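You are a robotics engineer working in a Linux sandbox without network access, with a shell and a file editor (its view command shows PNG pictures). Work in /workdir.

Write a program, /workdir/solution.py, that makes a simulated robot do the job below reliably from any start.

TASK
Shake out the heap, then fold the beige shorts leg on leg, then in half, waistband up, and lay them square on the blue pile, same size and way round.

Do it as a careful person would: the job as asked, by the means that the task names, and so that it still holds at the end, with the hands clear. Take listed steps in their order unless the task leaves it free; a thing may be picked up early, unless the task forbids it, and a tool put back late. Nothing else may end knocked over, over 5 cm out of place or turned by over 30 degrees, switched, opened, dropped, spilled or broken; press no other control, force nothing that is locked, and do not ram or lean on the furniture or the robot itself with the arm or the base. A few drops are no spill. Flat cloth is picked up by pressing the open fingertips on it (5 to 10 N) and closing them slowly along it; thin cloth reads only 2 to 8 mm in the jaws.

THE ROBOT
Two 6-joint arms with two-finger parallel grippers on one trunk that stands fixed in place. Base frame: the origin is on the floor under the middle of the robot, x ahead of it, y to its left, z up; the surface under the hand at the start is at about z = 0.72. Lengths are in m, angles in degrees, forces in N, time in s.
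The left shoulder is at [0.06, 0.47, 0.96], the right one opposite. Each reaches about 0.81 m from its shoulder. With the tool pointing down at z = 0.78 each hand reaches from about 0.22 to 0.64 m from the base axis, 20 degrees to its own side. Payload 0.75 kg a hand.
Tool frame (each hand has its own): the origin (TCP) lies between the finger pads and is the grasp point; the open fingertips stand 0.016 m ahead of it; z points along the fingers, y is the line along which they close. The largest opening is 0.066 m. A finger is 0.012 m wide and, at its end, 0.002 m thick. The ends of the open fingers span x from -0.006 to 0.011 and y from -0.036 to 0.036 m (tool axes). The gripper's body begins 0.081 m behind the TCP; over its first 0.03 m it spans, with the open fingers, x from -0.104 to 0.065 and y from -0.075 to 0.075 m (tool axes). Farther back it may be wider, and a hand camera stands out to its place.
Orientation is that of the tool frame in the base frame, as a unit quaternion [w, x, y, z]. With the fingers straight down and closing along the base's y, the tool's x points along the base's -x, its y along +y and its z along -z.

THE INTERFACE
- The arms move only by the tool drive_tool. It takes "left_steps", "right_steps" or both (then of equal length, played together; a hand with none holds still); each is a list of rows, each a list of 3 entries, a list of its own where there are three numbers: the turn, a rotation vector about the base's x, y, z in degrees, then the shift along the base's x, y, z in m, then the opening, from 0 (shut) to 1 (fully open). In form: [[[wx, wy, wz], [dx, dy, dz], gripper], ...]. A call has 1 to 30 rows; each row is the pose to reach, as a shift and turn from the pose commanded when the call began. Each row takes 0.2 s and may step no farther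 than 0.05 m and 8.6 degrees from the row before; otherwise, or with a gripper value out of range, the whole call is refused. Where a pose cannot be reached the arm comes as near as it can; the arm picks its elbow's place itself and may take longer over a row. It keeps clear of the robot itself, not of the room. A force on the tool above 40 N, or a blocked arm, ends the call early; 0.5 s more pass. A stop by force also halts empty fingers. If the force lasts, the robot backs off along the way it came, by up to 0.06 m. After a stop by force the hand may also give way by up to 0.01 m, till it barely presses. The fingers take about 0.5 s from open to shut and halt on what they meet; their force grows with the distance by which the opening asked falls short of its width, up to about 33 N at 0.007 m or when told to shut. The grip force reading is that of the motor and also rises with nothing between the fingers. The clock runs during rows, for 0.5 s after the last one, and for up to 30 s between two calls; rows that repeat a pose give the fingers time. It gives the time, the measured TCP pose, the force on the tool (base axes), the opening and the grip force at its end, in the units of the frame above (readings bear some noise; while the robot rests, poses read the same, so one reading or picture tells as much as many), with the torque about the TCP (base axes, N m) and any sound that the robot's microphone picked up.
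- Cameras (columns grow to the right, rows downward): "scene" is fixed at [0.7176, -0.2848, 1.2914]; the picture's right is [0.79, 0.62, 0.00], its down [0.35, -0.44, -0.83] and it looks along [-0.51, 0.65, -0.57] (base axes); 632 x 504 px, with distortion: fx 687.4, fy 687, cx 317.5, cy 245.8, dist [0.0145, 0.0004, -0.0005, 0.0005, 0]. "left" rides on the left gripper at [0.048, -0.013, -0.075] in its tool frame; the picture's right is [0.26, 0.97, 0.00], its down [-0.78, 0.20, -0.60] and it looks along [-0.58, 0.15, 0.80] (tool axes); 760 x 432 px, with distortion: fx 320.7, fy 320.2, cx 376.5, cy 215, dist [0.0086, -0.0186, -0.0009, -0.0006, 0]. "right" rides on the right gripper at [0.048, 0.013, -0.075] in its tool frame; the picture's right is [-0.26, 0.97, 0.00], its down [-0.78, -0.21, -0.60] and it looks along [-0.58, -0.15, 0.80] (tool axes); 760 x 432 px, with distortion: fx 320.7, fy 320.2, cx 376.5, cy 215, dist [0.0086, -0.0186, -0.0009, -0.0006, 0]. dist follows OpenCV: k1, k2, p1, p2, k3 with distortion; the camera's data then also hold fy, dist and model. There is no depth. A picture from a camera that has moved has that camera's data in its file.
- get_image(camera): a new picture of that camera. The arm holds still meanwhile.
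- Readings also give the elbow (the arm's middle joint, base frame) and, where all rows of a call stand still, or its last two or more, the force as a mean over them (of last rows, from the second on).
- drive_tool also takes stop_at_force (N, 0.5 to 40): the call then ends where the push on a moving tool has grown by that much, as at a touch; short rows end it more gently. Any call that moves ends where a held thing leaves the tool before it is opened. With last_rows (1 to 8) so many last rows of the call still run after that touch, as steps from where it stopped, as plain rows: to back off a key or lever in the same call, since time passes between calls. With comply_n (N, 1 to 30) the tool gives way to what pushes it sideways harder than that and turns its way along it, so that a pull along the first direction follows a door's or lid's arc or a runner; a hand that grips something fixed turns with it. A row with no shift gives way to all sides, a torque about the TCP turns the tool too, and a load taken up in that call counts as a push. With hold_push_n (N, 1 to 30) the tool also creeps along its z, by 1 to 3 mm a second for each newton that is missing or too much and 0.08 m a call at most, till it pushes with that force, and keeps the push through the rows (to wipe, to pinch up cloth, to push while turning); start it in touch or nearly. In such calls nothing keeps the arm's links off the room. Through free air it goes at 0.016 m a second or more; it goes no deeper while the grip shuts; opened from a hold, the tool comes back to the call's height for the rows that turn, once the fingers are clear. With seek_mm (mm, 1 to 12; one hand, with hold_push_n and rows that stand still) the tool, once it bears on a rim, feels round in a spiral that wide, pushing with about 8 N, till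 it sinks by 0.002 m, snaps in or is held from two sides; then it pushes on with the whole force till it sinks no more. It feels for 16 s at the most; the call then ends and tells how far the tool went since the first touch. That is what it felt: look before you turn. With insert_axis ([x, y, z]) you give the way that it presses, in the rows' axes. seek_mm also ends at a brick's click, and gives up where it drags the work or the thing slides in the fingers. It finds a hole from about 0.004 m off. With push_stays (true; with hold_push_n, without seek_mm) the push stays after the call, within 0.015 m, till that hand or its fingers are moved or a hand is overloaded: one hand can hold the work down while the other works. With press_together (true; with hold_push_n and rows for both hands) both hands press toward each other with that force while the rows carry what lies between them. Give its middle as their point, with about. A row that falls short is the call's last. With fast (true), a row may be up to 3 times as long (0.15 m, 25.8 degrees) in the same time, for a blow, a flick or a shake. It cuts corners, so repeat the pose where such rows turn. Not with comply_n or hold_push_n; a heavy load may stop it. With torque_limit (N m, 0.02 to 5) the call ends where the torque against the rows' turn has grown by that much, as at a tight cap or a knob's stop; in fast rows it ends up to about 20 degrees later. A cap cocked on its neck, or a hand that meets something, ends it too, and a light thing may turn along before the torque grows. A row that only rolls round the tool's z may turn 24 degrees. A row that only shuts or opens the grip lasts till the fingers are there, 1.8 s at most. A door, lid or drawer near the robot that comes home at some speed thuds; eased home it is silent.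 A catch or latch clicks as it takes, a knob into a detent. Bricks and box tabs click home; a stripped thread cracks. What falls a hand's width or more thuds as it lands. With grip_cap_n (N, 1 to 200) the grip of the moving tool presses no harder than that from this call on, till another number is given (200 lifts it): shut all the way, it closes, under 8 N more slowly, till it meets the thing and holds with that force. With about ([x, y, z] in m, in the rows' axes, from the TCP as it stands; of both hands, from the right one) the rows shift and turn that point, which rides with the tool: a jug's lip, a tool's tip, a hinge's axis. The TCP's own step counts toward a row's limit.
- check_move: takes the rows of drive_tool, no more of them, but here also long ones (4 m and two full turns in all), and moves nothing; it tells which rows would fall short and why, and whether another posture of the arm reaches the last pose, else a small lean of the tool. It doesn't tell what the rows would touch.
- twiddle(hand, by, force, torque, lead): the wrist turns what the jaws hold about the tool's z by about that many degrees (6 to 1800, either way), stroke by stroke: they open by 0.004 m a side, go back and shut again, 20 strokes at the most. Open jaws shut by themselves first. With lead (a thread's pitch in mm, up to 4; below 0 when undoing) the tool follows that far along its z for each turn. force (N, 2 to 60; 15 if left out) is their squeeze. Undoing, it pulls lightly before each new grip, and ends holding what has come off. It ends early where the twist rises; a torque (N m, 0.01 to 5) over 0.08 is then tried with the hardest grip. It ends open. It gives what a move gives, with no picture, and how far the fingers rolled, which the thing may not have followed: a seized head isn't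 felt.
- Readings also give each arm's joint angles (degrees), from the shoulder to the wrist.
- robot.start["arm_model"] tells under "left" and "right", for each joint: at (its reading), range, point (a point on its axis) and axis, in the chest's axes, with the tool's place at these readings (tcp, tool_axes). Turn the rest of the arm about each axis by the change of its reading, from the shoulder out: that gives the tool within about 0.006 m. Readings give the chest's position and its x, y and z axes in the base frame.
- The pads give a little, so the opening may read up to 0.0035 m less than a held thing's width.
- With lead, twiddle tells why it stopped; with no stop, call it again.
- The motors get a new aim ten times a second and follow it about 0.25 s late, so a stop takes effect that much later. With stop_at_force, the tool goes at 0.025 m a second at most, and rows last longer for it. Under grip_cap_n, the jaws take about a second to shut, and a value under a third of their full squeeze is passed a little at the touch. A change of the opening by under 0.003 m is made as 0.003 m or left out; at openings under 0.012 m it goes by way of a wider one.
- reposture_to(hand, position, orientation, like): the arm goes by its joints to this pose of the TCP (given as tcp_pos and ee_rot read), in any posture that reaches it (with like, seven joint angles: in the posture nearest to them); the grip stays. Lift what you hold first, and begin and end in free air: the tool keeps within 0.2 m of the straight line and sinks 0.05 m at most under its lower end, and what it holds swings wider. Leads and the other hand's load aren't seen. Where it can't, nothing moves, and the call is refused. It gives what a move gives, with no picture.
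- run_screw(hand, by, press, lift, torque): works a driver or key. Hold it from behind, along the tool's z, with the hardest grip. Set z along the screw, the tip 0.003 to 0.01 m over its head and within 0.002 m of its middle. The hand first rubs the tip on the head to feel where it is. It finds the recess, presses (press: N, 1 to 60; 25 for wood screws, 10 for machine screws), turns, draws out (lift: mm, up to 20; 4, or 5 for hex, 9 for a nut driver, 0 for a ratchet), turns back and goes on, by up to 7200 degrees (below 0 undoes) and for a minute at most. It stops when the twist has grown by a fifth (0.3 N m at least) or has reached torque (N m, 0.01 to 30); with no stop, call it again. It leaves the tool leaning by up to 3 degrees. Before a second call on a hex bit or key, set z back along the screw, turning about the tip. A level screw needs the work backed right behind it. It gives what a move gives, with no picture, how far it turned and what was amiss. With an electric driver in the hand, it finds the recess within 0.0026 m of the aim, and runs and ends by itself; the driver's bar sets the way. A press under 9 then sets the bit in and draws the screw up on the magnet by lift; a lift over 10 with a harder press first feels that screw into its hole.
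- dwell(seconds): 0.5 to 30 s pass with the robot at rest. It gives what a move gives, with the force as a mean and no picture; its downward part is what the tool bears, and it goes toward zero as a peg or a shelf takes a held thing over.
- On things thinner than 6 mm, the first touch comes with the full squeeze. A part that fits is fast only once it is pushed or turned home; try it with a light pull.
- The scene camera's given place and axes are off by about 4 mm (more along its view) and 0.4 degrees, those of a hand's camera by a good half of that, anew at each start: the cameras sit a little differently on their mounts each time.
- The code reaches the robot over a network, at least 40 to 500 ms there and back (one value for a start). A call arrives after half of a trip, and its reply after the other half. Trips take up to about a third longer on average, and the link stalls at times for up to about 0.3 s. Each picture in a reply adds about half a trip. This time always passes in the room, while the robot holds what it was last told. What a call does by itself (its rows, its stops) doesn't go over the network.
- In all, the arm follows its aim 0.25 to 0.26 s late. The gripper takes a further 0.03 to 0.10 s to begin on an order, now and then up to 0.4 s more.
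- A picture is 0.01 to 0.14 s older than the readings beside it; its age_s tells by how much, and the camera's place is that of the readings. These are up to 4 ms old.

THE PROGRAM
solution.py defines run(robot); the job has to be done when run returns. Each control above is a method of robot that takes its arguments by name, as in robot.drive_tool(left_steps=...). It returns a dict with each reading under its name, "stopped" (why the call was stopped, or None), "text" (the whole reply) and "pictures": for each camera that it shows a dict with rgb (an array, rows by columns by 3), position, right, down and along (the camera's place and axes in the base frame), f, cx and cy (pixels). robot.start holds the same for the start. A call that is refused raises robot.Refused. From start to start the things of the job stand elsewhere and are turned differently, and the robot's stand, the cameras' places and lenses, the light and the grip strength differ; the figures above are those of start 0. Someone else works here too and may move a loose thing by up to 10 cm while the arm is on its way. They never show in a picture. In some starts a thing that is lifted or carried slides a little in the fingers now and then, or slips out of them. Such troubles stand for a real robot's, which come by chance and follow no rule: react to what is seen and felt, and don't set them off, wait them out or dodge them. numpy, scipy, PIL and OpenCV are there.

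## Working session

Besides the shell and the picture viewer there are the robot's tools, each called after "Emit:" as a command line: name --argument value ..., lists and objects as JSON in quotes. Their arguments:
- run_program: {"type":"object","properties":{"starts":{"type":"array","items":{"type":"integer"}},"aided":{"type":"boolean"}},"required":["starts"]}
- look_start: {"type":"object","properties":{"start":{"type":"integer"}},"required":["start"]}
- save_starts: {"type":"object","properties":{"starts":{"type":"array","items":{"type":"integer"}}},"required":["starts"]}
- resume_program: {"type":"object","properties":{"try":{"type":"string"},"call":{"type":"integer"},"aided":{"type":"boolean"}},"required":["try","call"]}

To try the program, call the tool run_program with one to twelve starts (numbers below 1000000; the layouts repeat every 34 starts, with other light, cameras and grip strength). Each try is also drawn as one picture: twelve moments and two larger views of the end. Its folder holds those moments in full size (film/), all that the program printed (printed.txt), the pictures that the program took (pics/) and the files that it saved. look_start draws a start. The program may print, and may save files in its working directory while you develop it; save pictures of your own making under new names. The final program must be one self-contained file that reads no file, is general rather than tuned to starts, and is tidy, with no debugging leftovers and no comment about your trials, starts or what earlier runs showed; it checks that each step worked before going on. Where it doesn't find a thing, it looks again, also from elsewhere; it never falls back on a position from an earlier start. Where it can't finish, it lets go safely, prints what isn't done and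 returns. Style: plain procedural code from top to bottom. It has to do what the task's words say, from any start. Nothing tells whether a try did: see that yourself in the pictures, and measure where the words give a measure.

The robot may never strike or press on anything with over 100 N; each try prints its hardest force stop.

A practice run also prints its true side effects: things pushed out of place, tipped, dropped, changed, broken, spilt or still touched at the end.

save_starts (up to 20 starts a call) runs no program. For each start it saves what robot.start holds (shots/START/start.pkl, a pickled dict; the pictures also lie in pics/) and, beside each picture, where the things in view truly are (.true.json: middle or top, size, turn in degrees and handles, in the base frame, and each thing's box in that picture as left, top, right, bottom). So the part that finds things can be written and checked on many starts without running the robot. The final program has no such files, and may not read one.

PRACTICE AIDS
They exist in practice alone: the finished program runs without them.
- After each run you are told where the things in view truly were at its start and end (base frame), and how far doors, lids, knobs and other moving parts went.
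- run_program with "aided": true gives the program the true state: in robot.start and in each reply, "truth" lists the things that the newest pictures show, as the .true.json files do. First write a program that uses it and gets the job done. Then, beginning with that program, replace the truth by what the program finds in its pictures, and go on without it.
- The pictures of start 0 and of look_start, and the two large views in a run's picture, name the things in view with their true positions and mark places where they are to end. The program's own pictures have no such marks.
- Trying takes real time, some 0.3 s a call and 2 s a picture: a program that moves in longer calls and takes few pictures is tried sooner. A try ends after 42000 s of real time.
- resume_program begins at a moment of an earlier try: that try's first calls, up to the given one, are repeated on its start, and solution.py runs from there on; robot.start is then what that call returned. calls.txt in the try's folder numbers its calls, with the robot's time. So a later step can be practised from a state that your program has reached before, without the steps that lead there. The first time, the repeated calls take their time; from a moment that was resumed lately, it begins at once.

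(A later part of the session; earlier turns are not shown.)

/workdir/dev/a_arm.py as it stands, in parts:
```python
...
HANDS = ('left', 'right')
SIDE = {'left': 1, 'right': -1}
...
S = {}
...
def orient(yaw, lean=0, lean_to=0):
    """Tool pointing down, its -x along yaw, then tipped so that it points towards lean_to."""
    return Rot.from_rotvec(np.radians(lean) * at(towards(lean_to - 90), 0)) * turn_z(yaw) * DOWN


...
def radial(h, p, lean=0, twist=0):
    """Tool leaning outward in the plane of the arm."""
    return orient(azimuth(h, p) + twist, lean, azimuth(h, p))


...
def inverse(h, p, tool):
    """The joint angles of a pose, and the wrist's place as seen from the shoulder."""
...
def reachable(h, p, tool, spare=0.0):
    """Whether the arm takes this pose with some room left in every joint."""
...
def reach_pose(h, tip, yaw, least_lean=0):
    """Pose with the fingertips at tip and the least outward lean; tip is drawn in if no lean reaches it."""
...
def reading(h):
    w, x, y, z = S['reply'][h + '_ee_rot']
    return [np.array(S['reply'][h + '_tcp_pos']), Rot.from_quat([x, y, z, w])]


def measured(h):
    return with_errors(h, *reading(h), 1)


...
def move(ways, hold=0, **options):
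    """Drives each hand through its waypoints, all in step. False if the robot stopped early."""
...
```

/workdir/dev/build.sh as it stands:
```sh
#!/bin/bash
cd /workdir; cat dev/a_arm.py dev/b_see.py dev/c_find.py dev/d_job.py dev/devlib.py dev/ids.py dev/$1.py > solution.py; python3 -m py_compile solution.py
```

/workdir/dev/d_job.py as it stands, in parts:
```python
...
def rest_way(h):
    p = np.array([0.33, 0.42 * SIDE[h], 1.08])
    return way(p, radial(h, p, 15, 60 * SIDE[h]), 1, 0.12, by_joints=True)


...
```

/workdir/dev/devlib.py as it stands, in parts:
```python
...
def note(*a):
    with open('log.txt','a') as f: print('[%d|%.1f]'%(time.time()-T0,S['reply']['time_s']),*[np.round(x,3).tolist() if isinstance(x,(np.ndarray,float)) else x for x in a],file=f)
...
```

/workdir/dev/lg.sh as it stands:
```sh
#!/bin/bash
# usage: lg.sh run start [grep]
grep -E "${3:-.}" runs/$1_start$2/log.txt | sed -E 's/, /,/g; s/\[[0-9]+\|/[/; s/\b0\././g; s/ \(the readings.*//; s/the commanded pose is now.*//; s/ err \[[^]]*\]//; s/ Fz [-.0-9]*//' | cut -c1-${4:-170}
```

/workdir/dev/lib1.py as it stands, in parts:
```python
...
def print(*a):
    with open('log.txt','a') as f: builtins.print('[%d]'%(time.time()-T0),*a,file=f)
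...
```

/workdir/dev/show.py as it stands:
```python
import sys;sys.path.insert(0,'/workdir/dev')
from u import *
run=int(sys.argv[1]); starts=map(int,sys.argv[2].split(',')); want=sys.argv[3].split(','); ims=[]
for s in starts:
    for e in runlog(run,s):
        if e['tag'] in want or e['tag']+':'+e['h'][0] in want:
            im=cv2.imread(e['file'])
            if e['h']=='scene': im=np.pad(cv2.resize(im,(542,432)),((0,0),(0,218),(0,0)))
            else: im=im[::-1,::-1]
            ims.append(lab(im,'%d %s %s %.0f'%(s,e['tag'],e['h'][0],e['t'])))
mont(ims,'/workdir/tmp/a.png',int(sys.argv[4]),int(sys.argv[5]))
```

View /workdir/tmp/a.png

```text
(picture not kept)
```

```bash
cd /workdir; dev/lg.sh 012 14 "corner|WRONG|tool|STOP|track|lift" 150 | tail -22; echo; dev/lg.sh 012 21 "corner|WRONG|tool|STOP|track|lift|shut" 150 | tail -24;  echo; dev/lg.sh 012 3 "corner|WRONG|tool|STOP|track|lift|shut|press|flat|leg|STACK|stack" 190 | tail -62
```

```text
[20.2]    corner * [.358,.056] 96 round 2.2 runs [.06,.054] span .0
[20.2]    corner   [.411,-.022] 87 round 5.0 runs [.156,.042] span .0
[20.2]    corner   [.377,.213] 134 round 6.8 runs [.044,.056] span .0
[20.2]    corner   [.568,.023] 132 round 7.2 runs [.192,.06] span .0
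[23.6] track [2.0,.0] .975
[31.7] lift left [.38,.067,.764] r [-1.6,.9,.1] w 2.6 g 14.4
[46.0]    corner * [.343,.044] 97 round 1.7 runs [.058,.054] span .34
[46.0]    corner   [.208,.387] 80 round 6.0 runs [.04,.15] span .267
[47.5]    corner * [.342,.044] 92 round 1.9 runs [.06,.122] span .341
[47.5]    corner   [.208,.387] 80 round 6.0 runs [.04,.15] span .267
[63.5]    corner   [.405,.072] 128 round 4.6 runs [.24,.06] span .297
[63.5]    corner * [.367,.058] 90 round 1.9 runs [.054,.064] span .319
[63.5] VISION WRONG [.405,.072]
[65.0]    corner * [.37,.059] 95 round 1.6 runs [.052,.068] span .317
[65.0]    corner   [.405,.072] 128 round 4.4 runs [.24,.058] span .297
[65.0] VISION WRONG [.405,.072]
[81.0]    corner * [.32,.05] 94 round 2.0 runs [.052,.07] span .34
[82.5]    corner * [.322,.05] 93 round 1.4 runs [.054,.096] span .339

[24.9]    corner * [.508,.225] 92 round 1.9 runs [.084,.048] span .0
[24.9]    corner   [.456,.297] 94 round 4.0 runs [.05,.054] span .0
[24.9]    corner   [.369,.035] 117 round 4.5 runs [.136,.142] span .0
[24.9]    corner   [.396,.325] 116 round 5.8 runs [.086,.038] span .0
[27.4] track [-4.0,.0] .957
[35.6] shut left [.483,.223,.734] r [-.0,.3,-.4] w 2.4 g 20.2
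[37.5] lift left [.476,.221,.766] r [.8,-.5,-.0] w 2.6 g 13.7
[51.0]    corner * [.34,.076] 98 round 3.7 runs [.042,.064] span .349
[55.6]    corner * [.343,.073] 91 round 3.9 runs [.046,.072] span .35
[71.6]    corner * [.384,.096] 117 round 3.2 runs [.24,.034] span .317
[71.6]    corner * [.36,.09] 104 round 4.0 runs [.036,.038] span .328
[75.0] track [2.0,4.0] .948
[82.1] shut right [.371,.125,.746] r [.7,-2.0,.3] w 4.3 g 33.3
[84.0] lift right [.361,.12,.762] r [-.0,.8,.2] w 4.8 g 14.6
[93.3] STOPPED None [('right',"row 6 (row 6: the arm can't take that pose from this posture; short by .04 m and 1.0 degrees)")]

[19.8]    corner   [.476,.119] 119 round 5.1 runs [.086,.08] span .0
[19.8]    corner   [.42,-.169] 121 round 5.4 runs [.106,.142] span .0
[19.8]    corner   [.352,-.089] 111 round 6.1 runs [.05,.046] span .0
[19.8]    corner   [.365,.064] 125 round 6.4 runs [.064,.102] span .0
[19.8]    corner   [.512,.087] 125 round 8.0 runs [.044,.038] span .0
[21.7] track [-2.0,-6.0] .928
[25.0] press left [.538,.006,.74] r [-1.0,1.5,-.6] w 47.7 g .0
[27.0] shut left [.534,.003,.741] r [-1.1,1.9,-.1] w 4.2 g 11.9
[28.6] lift left [.527,.011,.757] r [.2,-.8,.5] w 3.2 g 13.9
[42.1]    corner * [.343,-.047] 98 round 2.7 runs [.058,.064] span .337
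[43.7]    corner * [.34,-.047] 96 round 3.2 runs [.058,.056] span .338
[59.1]    corner   [.331,-.058] 98 round 5.5 runs [.04,.086] span .351
[59.1] VISION WRONG [.331,-.058]
[60.7]    corner   [.328,-.056] 106 round 5.1 runs [.036,.088] span .35
[60.7]    corner   [.408,-.021] 116 round 5.9 runs [.134,.092] span .296
[60.7] VISION WRONG [.328,-.056]
[76.4]    corner * [.31,-.036] 96 round 2.1 runs [.09,.06] span .342
[76.4]    corner   [.318,.251] 86 round 2.2 runs [.13,.062] span .166
[79.7] track [2.0,-2.0] .911
[83.0] press right [.325,-.018,.738] r [-1.0,-.9,-.2] w 65.9 g .1
[85.6] shut right [.317,-.005,.74] r [-.1,-.4,.7] w 2.6 g 33.4
[87.3] lift right [.31,-.009,.765] r [.8,1.5,.4] w 2.9 g 13.6
[102.9] flat [.282,.227] [.281,-.136] .949
[102.9]   TRUTH flat [[.714,.281,.727],[.688,-.204,.724],[.283,-.126,.722],[.301,.211,.749]] neck [.295,.027,.727] top .76 open .79  
[107.1] track [.0,.0] .957
[110.3] press left [.294,.204,.74] r [.9,1.2,.2] w 65.9 g .1
[112.3] shut left [.311,.208,.74] r [-.1,.4,.7] w 7.0 g 15.7
[114.5] lift left [.31,.214,.777] r [-1.1,-.7,.1] w 3.2 g 14.9
[123.4]   TRUTH leg [[.464,.241,.73],[.686,-.205,.724],[.277,-.138,.722],[.256,-.103,.763]] neck [.283,.019,.725] top .777 open .59  
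[123.4] pinch {'STACK_BITE': .046,'SWEEP': .025,'PUSH': 14}
[123.4] leg [.289,.037] [.249,-.12] {'left': .018,'right': np.float64(.026)}
[126.4] track [2.0,.0] .989
[126.4] track [-6.0,4.0] .956
[130.2] press left [.306,.015,.745] r [-1.6,-1.3,2.0] w 65.6 g .1
[130.2] press right [.268,-.094,.743] r [.4,-1.9,-1.3] w 65.9 g .0
[132.2] shut left [.325,.009,.747] r [-.9,-1.3,.8] w 7.0 g 15.5
[132.2] shut right [.282,-.098,.744] r [-.7,-1.3,-1.0] w 7.4 g 8.7
[133.9] lift left [.325,.017,.769] r [.5,.8,-.2] w 5.8 g 11.4
[133.9] lift right [.284,-.106,.776] r [-.3,.9,.2] w 5.4 g 13.1
[135.0]   TRUTH stack [[.457,.238,.729],[.676,-.208,.723],[.263,-.114,.722],[.277,-.129,.824]] neck [.314,.011,.791] top .843 open .56  
[135.0]   TRUTH stack [[.457,.238,.729],[.676,-.208,.723],[.263,-.114,.722],[.277,-.129,.824]] neck [.314,.011,.791] top .843 open .57  
[135.0] STACK FAILED
[141.3]   TRUTH leg [[.458,.238,.728],[.676,-.208,.723],[.268,-.129,.722],[.247,-.123,.759]] neck [.282,.015,.732] top .774 open .59  
[141.3] pinch {'STACK_BITE': .042,'SWEEP': .03,'PUSH': 9}
[141.3] leg [.288,.035] [.239,-.131] {'left': .018,'right': np.float64(.026)}
[144.2] track [2.0,-2.0] .982
[144.2] track [.0,.0] .904
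[145.9] STOPPED None [('right',"row 3 (row 3: the arm would meet the robot's body; short by .014 m and .0 degrees)")]
[146.9] STOPPED stopped in row 3 (right hand): the force on the tool passed its limit at 49 N
[146.9] press left [.298,.018,.748] r [.0,.0,.0] w 65.9 g .2
[146.9] press right [.254,-.113,.776] r [.0,.0,.0] w 65.6 g .0
[148.9] shut left [.32,.011,.754] r [.8,.4,.3] w 5.4 g 8.5
[148.9] shut right [.279,-.125,.776] r [-.3,1.1,-1.4] w 7.4 g 24.0
[150.6] lift left [.32,.013,.787] r [1.8,.9,-.8] w 4.8 g 15.0
[150.6] lift right [.279,-.124,.817] r [-.6,.8,-1.4] w 7.4 g 24.4
[151.6]   TRUTH stack [[.459,.238,.728],[.673,-.211,.721],[.255,-.108,.723],[.271,-.133,.832]] neck [.305,.005,.806] top .85 open .56  
[151.6]   TRUTH stack [[.459,.238,.728],[.673,-.211,.721],[.255,-.108,.723],[.271,-.134,.832]] neck [.305,.005,.806] top .85 open .56  
[151.6] STACK FAILED
[158.1]   TRUTH leg [[.46,.239,.727],[.673,-.211,.721],[.255,-.121,.722],[.233,-.122,.757]] neck [.27,.019,.733] top .772 open .59  
[158.1] pinch {'STACK_BITE': .052,'SWEEP': .012,'PUSH': 9}
[158.1] leg [.275,.041] [.221,-.128] {'left': .018,'right': np.float64(.026)}
[158.1] no tool {'left': array([.288,.018]),'right': array([ .247,-.109])}
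```

```bash
cd /workdir; dev/lg.sh 012 8 "." 190 | tail -52
```

```text
[42.7]    corner   [.304,-.03] 86 round 3.6 runs [.056,.046] span .361
[42.7]    corner * [.387,.022] 123 round 6.7 runs [.12,.038] span .287
[42.7]    corner   [.487,.364] 49 round 10.1 runs [.044,.24] span .13
[42.7]    corner   [.328,.234] 107 round 3.2 runs [.036,.036] span .168
[42.7] VISION WRONG [.304,-.03]
[49.4] shake left [.372,.182,1.414] r [1.0,1.0,.6] w 3.0 g 15.5
[49.4]   TRUTH hang [[.438,.228,.975],[.408,.089,.774],[.474,.122,1.093],[.396,.178,1.403]] neck [.46,.164,1.228] top 1.419 open .12  
[57.7]   TRUTH fan [[.374,.14,.726],[.331,.188,.722],[.374,.003,.725],[.455,.29,.801]] neck [.429,.115,.735] top .832 open .22  
[57.7]    corner   [.288,-.039] 106 round 5.0 runs [.074,.054] span .375
[57.7]    corner * [.379,.002] 129 round 7.1 runs [.078,.038] span .306
[57.7] VISION WRONG [.288,-.039]
[60.9] track [2.0,.0] .985
[62.1] low right [.384,.013,.764] r [-.6,.7,-.1] w 66.1 g .1
[64.0] press right [.392,.025,.744] r [-.8,-1.7,-.2] w 65.7 g .0
[66.0] shut right [.381,.037,.745] r [-.3,-1.5,.4] w 4.6 g 5.0
[67.6] lift right [.374,.032,.764] r [.3,1.0,.4] w 3.4 g 15.2
[73.6] shake left [.352,.256,1.295] r [1.1,.3,.9] w 3.0 g 15.0
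[73.6] shake right [.351,-.062,1.29] r [-2.3,-1.2,-.9] w 3.0 g 15.0
[73.6]   TRUTH spread [[.336,.012,.93],[.388,-.117,.934],[.408,.047,1.049],[.367,.255,1.272]] neck [.371,.126,1.13] top 1.302 open .14  
[83.1] flat [.261,.24] [.322,-.118] .453
[83.1]   TRUTH flat [[.525,-.025,.721],[.588,-.123,.724],[.552,.047,.767],[.293,.246,.727]] neck [.448,.131,.726] top .781 open .36  
[85.8] track [2.0,-2.0] .98
[85.8] track [.0,.0] .982
[87.1] low left [.274,.219,.762] r [-.5,1.2,-.2] w 65.7 g .0
[87.1] low right [.331,-.095,.762] r [-.8,-1.0,-.1] w 66.1 g .1
[89.1] press left [.276,.217,.737] r [-.7,-1.1,1.1] w 65.7 g .0
[89.1] press right [.331,-.096,.738] r [.8,-.8,.5] w 65.7 g .1
[91.0] shut left [.294,.226,.738] r [.4,-.1,.6] w 4.6 g 6.3
[91.0] shut right [.347,-.095,.739] r [-.2,-.2,-.2] w 3.0 g 25.0
[92.6] lift left [.294,.228,.776] r [.9,.8,.5] w 3.8 g 15.6
[92.6] lift right [.345,-.099,.769] r [-1.3,.7,-.1] w 3.0 g 15.3
[98.4] shake left [.353,.262,1.297] r [.9,-.1,.8] w 3.8 g 16.2
[98.4] shake right [.357,-.075,1.286] r [-.8,.5,-.1] w 3.0 g 15.1
[98.4]   TRUTH spread [[.356,.014,.939],[.423,-.066,.986],[.406,.065,1.036],[.371,.278,1.28]] neck [.375,.16,1.127] top 1.307 open .12  
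[107.6] flat [.282,.285] [.312,-.126] .469
[107.6]   TRUTH flat [[.503,.006,.721],[.596,-.066,.743],[.57,.072,.755],[.304,.284,.728]] neck [.456,.163,.726] top .773 open .38  
[110.2] track [2.0,-2.0] .972
[110.2] track [.0,.0] .987
[111.4] low left [.292,.264,.766] r [.2,-.1,-.2] w 65.4 g .0
[111.4] low right [.318,-.108,.763] r [.3,-.2,.0] w 66.1 g .0
[112.7] STOPPED stopped in row 4 (left hand): the force on the tool passed its limit at 43 N
[112.7] press left [.292,.265,.736] r [.0,.0,.0] w 65.7 g .2
[112.7] press right [.319,-.107,.738] r [.0,.0,.0] w 66.1 g .1
[114.7] shut left [.314,.269,.738] r [.1,.3,-.3] w 4.2 g 4.1
[114.7] shut right [.338,-.108,.741] r [-.6,.7,-.2] w 2.7 g 3.8
[116.2] lift left [.314,.269,.779] r [.7,.4,.0] w 3.4 g 15.8
[116.2] lift right [.337,-.11,.777] r [-1.4,1.4,.0] w 2.3 g 15.2
[122.6] shake left [.357,.264,1.301] r [.1,-.2,.0] w 3.4 g 15.8
[122.6] shake right [.358,-.076,1.3] r [-.7,.7,-.3] w 2.3 g 16.0
[122.6]   TRUTH spread [[.333,.064,.918],[.407,-.089,1.016],[.406,.116,1.005],[.368,.275,1.289]] neck [.377,.202,1.115] top 1.312 open .14  
[131.8] flat [.286,.287] [.35,-.149] .502
[131.8]   TRUTH flat [[.541,.028,.721],[.58,-.122,.73],[.605,.108,.752],[.312,.29,.723]] neck [.479,.199,.73] top .785 open .4  
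```

```bash
cd /workdir; python3 dev/show.py 12 0,1 stack,half,z,folded,carry 4 500
```

```text
(no output)
```

View /workdir/tmp/a.png

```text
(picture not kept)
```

```bash
cd /workdir; cat > dev/e9.py <<'E'
def run(robot):
    S.update(robot=robot, reply=robot.start, hints=[], fit={'scene': np.zeros(6), 'left': np.zeros(12), 'right': np.zeros(12)})
    S['sent'] = {h: reading(h) for h in HANDS}
    for h in HANDS: S[h] = measured(h) + [1.0]
    move({h:[rest_way(h)] for h in HANDS})
    def chk(h,poses,label):
        p0,R0=S['sent'][h][:2]
        rows=[[np.degrees((R*R0.inv()).as_rotvec()).tolist(),(np.array(p)-p0).tolist(),g] for p,R,g in poses]
        try: r=robot.check_move(**{h+'_steps':rows}); note(label,'::',r['text'].replace('\n',' | ')[:420])
        except robot.Refused as e: note(label,'REF',e)
    for h,y,z in (('left',0.55,0.78),('left',0.75,0.78),('left',0.3,0.78),('left',0.15,0.735),('right',-0.1,0.735)):
        for yaw,lean,to in ((45,0,0),(-135,0,0),(90,0,0),(45,20,180),(90,20,180),(-90*SIDE[h],30,-90*SIDE[h])):
            R=orient(yaw,lean,to); chk(h,[([0.36,y,0.9],orient(yaw/2),1)]+[([0.33-0.01*i,y,z],R,1) for i in range(22)],'%s y%.2f z%.2f yaw%d lean%d'%(h,y,z,yaw,lean))
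    for z in (0.85,0.9,1.0):
        for h,y in (('left',0.12),('right',0.0)):
            chk(h,[([0.36,y,z],radial(h,[.36,y],36),0)]+[([0.33-0.01*i,y,z],reach_pose(h,[0.33-0.01*i,y,z],-90*SIDE[h],36)[1],0) for i in range(22)],'Z %s z%.2f'%(h,z))
    for to in (-80,-100,-120):
        for lean in (50,70):
            chk('left',[([0.35,0.35,1.2],orient(-50,20,-50),0),([0.35,0.35,1.2],orient(-130,40,-70),0)]+[(p,orient(to-110,lean,to),0) for p in ([.31,.1,1.0],[.31,.1,1.07],[.3,.2,1.18],[.3,.3,1.29],[.29,.35,1.34],[.29,.4,1.39],[.3,.25,1.41])],'fan %d %d'%(to,lean))
E
dev/build.sh e9
```

```text
(no output)
```

Emit:
run_program --starts '[0]' --aided true

```text
start 0: the program ran to its end; ended at 5 s after 43 calls; force stops 0; side effects: none; picture: runs/013_start0/film.png
truly, at the start (base frame, m): beige shorts middle [0.449, 0.131, 0.753], its own corners (two of the hem, then the upper outer ends) [[0.403, 0.141, 0.721], [0.412, 0.012, 0.721], [0.517, 0.013, 0.726], [0.542, 0.161, 0.722]], the middle of its top edge [0.469, 0.055, 0.721], 18% lying open; folded blue shorts middle [0.417, 0.541, 0.752], turned -74.0 degrees; folded blue shorts middle [0.42, 0.548, 0.736], turned -77.0 degrees; pile board middle [0.419, 0.547, 0.724], turned -76.0 degrees; work basket middle [0.552, -0.249, 0.765], turned -9.0 degrees
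truly, at the end (base frame, m): beige shorts middle [0.449, 0.131, 0.753], its own corners (two of the hem, then the upper outer ends) [[0.403, 0.141, 0.721], [0.412, 0.012, 0.721], [0.517, 0.013, 0.726], [0.542, 0.161, 0.722]], the middle of its top edge [0.469, 0.055, 0.721], 18% lying open; folded blue shorts middle [0.417, 0.541, 0.752], turned -74.0 degrees; folded blue shorts middle [0.42, 0.548, 0.736], turned -77.0 degrees; pile board middle [0.419, 0.547, 0.724], turned -76.0 degrees; work basket middle [0.552, -0.249, 0.765], turned -9.0 degrees
```

```bash
cd /workdir; cut -c1-330 runs/013_start0/log.txt | sed -E "s/^\[[^]]*\] //; s/the arm would meet the robot's body/BODY/g; s/the arm can't take that pose from this posture/POSE/g; s/ m and [0-9.]* degrees//g; s/short by //g" | cut -c1-230
```

```text
left y0.55 z0.78 yaw45 lean0 :: left hand would fall short: row 12, 13, 14, 15, 16, 17, 18, 19, 20, 21, 22, 23 (row 12: BODY; 0.009; no clear posture reaches the last pose from here)
left y0.55 z0.78 yaw-135 lean0 :: left hand would fall short: row 2, 3, 4, 5, 6, 7, 8, 9, 10, 11, 12, 13, 14, 15, 16, 17, 18, 19, 20, 21, 22, 23 (row 2: joint 6 at its end (1 is at the shoulder); 0.017; no clear posture reaches th
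left y0.55 z0.78 yaw90 lean0 :: left hand would fall short: row 12, 13, 14, 15, 16, 17, 18, 19, 20, 21, 22, 23 (row 12: BODY; 0.006; no clear posture reaches the last pose from here)
left y0.55 z0.78 yaw45 lean20 :: left hand would fall short: row 14, 15, 16, 17, 18, 19, 20, 21, 22, 23 (row 14: BODY; 0.005; no clear posture reaches the last pose from here)
left y0.55 z0.78 yaw90 lean20 :: left hand would fall short: row 14, 15, 16, 17, 18, 19, 20, 21, 22, 23 (row 14: BODY; 0.009; no clear posture reaches the last pose from here)
left y0.55 z0.78 yaw-90 lean30 :: left hand would fall short: row 12, 13, 14, 15, 16, 17, 18, 19, 20, 21, 22, 23 (row 12: BODY; 0.006; no clear posture reaches the last pose from here)
left y0.75 z0.78 yaw45 lean0 :: every row is in reach
left y0.75 z0.78 yaw-135 lean0 :: left hand would fall short: row 2, 3 (row 2: joint 6 at its end (1 is at the shoulder); 0.002; another posture of the arm reaches the last pose)
left y0.75 z0.78 yaw90 lean0 :: every row is in reach
left y0.75 z0.78 yaw45 lean20 :: every row is in reach
left y0.75 z0.78 yaw90 lean20 :: every row is in reach
left y0.75 z0.78 yaw-90 lean30 :: every row is in reach
left y0.30 z0.78 yaw45 lean0 :: left hand would fall short: row 12, 13, 14, 15, 16, 17, 18, 19, 20, 21, 22, 23 (row 12: BODY; 0.009; no clear posture reaches the last pose from here)
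left y0.30 z0.78 yaw-135 lean0 :: left hand would fall short: row 2, 3, 4, 5, 6, 7, 8, 9, 10, 11, 12, 13, 14, 15, 16, 17, 18, 19, 20, 21, 22, 23 (row 2: joint 6 at its end (1 is at the shoulder); 0.04; no clear posture reaches the
left y0.30 z0.78 yaw90 lean0 :: left hand would fall short: row 12, 13, 14, 15, 16, 17, 18, 19, 20, 21, 22, 23 (row 12: BODY; 0.006; no clear posture reaches the last pose from here)
left y0.30 z0.78 yaw45 lean20 :: left hand would fall short: row 14, 15, 16, 17, 18, 19, 20, 21, 22, 23 (row 14: BODY; 0.005; no clear posture reaches the last pose from here)
left y0.30 z0.78 yaw90 lean20 :: left hand would fall short: row 14, 15, 16, 17, 18, 19, 20, 21, 22, 23 (row 14: BODY; 0.009; no clear posture reaches the last pose from here)
left y0.30 z0.78 yaw-90 lean30 :: left hand would fall short: row 12, 13, 14, 15, 16, 17, 18, 19, 20, 21, 22, 23 (row 12: BODY; 0.006; no clear posture reaches the last pose from here)
left y0.15 z0.73 yaw45 lean0 :: left hand would fall short: row 12, 13, 14, 15, 16, 17, 18, 19, 20, 21, 22, 23 (row 12: BODY; 0.012; no clear posture reaches the last pose from here)
left y0.15 z0.73 yaw-135 lean0 :: left hand would fall short: row 2, 3, 4, 5, 6, 7, 8, 9, 10, 11, 12, 13, 14, 15, 16, 17, 18, 19, 20, 21, 22, 23 (row 2: joint 6 at its end (1 is at the shoulder); 0.063; no clear posture reaches th
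left y0.15 z0.73 yaw90 lean0 :: left hand would fall short: row 11, 12, 13, 14, 15, 16, 17, 18, 19, 20, 21, 22, 23 (row 11: BODY; 0.013; no clear posture reaches the last pose from here)
left y0.15 z0.73 yaw45 lean20 :: left hand would fall short: row 14, 15, 16, 17, 18, 19, 20, 21, 22, 23 (row 14: BODY; 0.009; no clear posture reaches the last pose from here)
left y0.15 z0.73 yaw90 lean20 :: left hand would fall short: row 14, 15, 16, 17, 18, 19, 20, 21, 22, 23 (row 14: BODY; 0.009; no clear posture reaches the last pose from here)
left y0.15 z0.73 yaw-90 lean30 :: left hand would fall short: row 11, 12, 13, 14, 15, 16, 17, 18, 19, 20, 21, 22, 23 (row 11: BODY; 0.011; no clear posture reaches the last pose from here)
right y-0.10 z0.73 yaw45 lean0 :: right hand would fall short: row 12, 13, 14, 15, 16, 17, 18, 19, 20, 21, 22, 23 (row 12: BODY; 0.012; no clear posture reaches the last pose from here)
right y-0.10 z0.73 yaw-135 lean0 :: right hand would fall short: row 2, 3, 4, 5, 6, 7, 8, 9, 10, 11, 12, 13, 14, 15, 16, 17, 18, 19, 20, 21, 22, 23 (row 2: joint 6 at its end (1 is at the shoulder); 0.034; no clear posture reaches
right y-0.10 z0.73 yaw90 lean0 :: right hand would fall short: row 11, 12, 13, 14, 15, 16, 17, 18, 19, 20, 21, 22, 23 (row 11: BODY; 0.012; no clear posture reaches the last pose from here)
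right y-0.10 z0.73 yaw45 lean20 :: right hand would fall short: row 14, 15, 16, 17, 18, 19, 20, 21, 22, 23 (row 14: BODY; 0.009; no clear posture reaches the last pose from here)
right y-0.10 z0.73 yaw90 lean20 :: right hand would fall short: row 14, 15, 16, 17, 18, 19, 20, 21, 22, 23 (row 14: BODY; 0.009; no clear posture reaches the last pose from here)
right y-0.10 z0.73 yaw90 lean30 :: right hand would fall short: row 11, 12, 13, 14, 15, 16, 17, 18, 19, 20, 21, 22, 23 (row 11: BODY; 0.011; no clear posture reaches the last pose from here)
Z left z0.85 :: left hand would fall short: row 15, 16, 17, 18, 19, 20, 21, 22, 23 (row 15: BODY; 0.009; no clear posture reaches the last pose from here; it does with the tool turned by [11.0, 9.0, -5.0] degrees about the base ax
Z right z0.85 :: every row is in reach
Z left z0.90 :: every row is in reach
Z right z0.90 :: every row is in reach
Z left z1.00 :: every row is in reach
Z right z1.00 :: every row is in reach
fan -80 50 :: left hand would fall short: row 4, 5, 6, 7, 8, 9 (row 4: joint 6 at its end (1 is at the shoulder); 0.071; no clear posture reaches the last pose from here; it does with the tool turned by [-25.0, -12.0, 10.0] degree
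fan -80 70 :: left hand would fall short: row 6, 7, 8, 9 (row 6: joint 6 at its end (1 is at the shoulder); 0.098; another posture of the arm reaches the last pose)
fan -100 50 :: left hand would fall short: row 5, 6, 7, 8, 9 (row 5: joint 6 at its end (1 is at the shoulder); 0.013; no clear posture reaches the last pose from here; it does with the tool turned by [-28.0, -3.0, 10.0] degrees a
fan -100 70 :: left hand would fall short: row 7, 8, 9 (row 7: joint 6 at its end (1 is at the shoulder); 0.061; another posture of the arm reaches the last pose)
fan -120 50 :: left hand would fall short: row 6, 7, 8, 9 (row 6: joint 5, 6 at its end (1 is at the shoulder); 0.017; no clear posture reaches the last pose from here)
fan -120 70 :: left hand would fall short: row 7, 8, 9 (row 7: joint 5, 6 at its end (1 is at the shoulder); 0.054; no clear posture reaches the last pose from here; it does with the tool turned by [-14.0, -3.0, 26.0] degrees abou
```

```bash
cd /workdir; cat > dev/t_x.py <<'E'
from t_base import *
S['fit']={'left':np.zeros(12),'right':np.zeros(12)}
for to in (-45,-85,-120):
  for rel in (-70,-30,70):
    out=[]
    for p in ([.33,.03,1.0],[.33,.16,1.0],[.33,.03,1.07],[.33,.16,1.07],[.32,.25,1.22],[.31,.33,1.39],[.31,.46,1.39],[.33,.2,1.42]):
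        for lean in range(45,91,3):
            R=orient(to+rel,lean,to); q=inverse('left',p,R)[0]
            if reachable('left',p,R,.012): break
        out.append('%s l%d r%d p%d t%d'%('ok' if lean<90 else 'XX',lean,*q[3:]))
    print(to,rel,' | '.join(out))
E
cd dev; python3 t_x.py
```

```text
-45 -70 ok l45 r28 p28 t31 | ok l45 r11 p21 t54 | ok l45 r20 p40 t40 | ok l45 r7 p35 t59 | ok l45 r-6 p66 t78 | ok l48 r-23 p104 t85 | ok l51 r-59 p116 t107 | ok l63 r0 p82 t70
-45 -30 ok l45 r28 p28 t-8 | ok l45 r11 p21 t14 | ok l45 r20 p40 t0 | ok l45 r7 p35 t19 | ok l45 r-6 p66 t38 | ok l48 r-23 p104 t45 | ok l51 r-59 p116 t67 | ok l63 r0 p82 t30
-45 70 ok l45 r28 p28 t-108 | ok l45 r11 p21 t-85 | ok l45 r20 p40 t-99 | ok l45 r7 p35 t-80 | ok l45 r-6 p66 t-61 | ok l48 r-23 p104 t-54 | ok l51 r-59 p116 t-32 | ok l63 r0 p82 t-70
-85 -70 ok l45 r-41 p38 t131 | ok l45 r-49 p46 t151 | ok l45 r-33 p48 t120 | ok l45 r-42 p56 t138 | ok l45 r-40 p88 t130 | ok l60 r-71 p113 t115 | XX l90 r74 p-120 t-49 | ok l72 r-61 p89 t108
-85 -30 ok l45 r-41 p38 t91 | ok l45 r-49 p46 t111 | ok l45 r-33 p48 t80 | ok l45 r-42 p56 t98 | ok l45 r-40 p88 t90 | ok l60 r-71 p113 t75 | XX l90 r74 p-120 t-89 | ok l72 r-61 p89 t68
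-85 70 ok l45 r-41 p38 t-8 | ok l45 r-49 p46 t11 | ok l45 r-33 p48 t-19 | ok l45 r-42 p56 t-1 | ok l45 r-40 p88 t-9 | ok l60 r-71 p113 t-24 | XX l90 r74 p-120 t170 | ok l72 r-61 p89 t-31
-120 -70 ok l45 r-46 p71 t160 | ok l69 r-68 p85 t-167 | ok l45 r-44 p80 t151 | ok l45 r-45 p85 t166 | ok l45 r-48 p113 t154 | XX l90 r72 p-121 t-51 | XX l90 r54 p-134 t-65 | XX l90 r79 p-101 t-62
-120 -30 ok l45 r-46 p71 t120 | ok l45 r-46 p76 t135 | ok l45 r-44 p80 t111 | ok l45 r-45 p85 t126 | ok l45 r-48 p113 t114 | XX l90 r72 p-121 t-91 | XX l90 r54 p-134 t-105 | XX l90 r79 p-101 t-102
-120 70 ok l45 r-46 p71 t20 | ok l45 r-46 p76 t35 | ok l45 r-44 p80 t11 | ok l45 r-45 p85 t26 | ok l45 r-48 p113 t14 | XX l90 r72 p-121 t168 | XX l90 r54 p-134 t154 | XX l90 r79 p-101 t157
```

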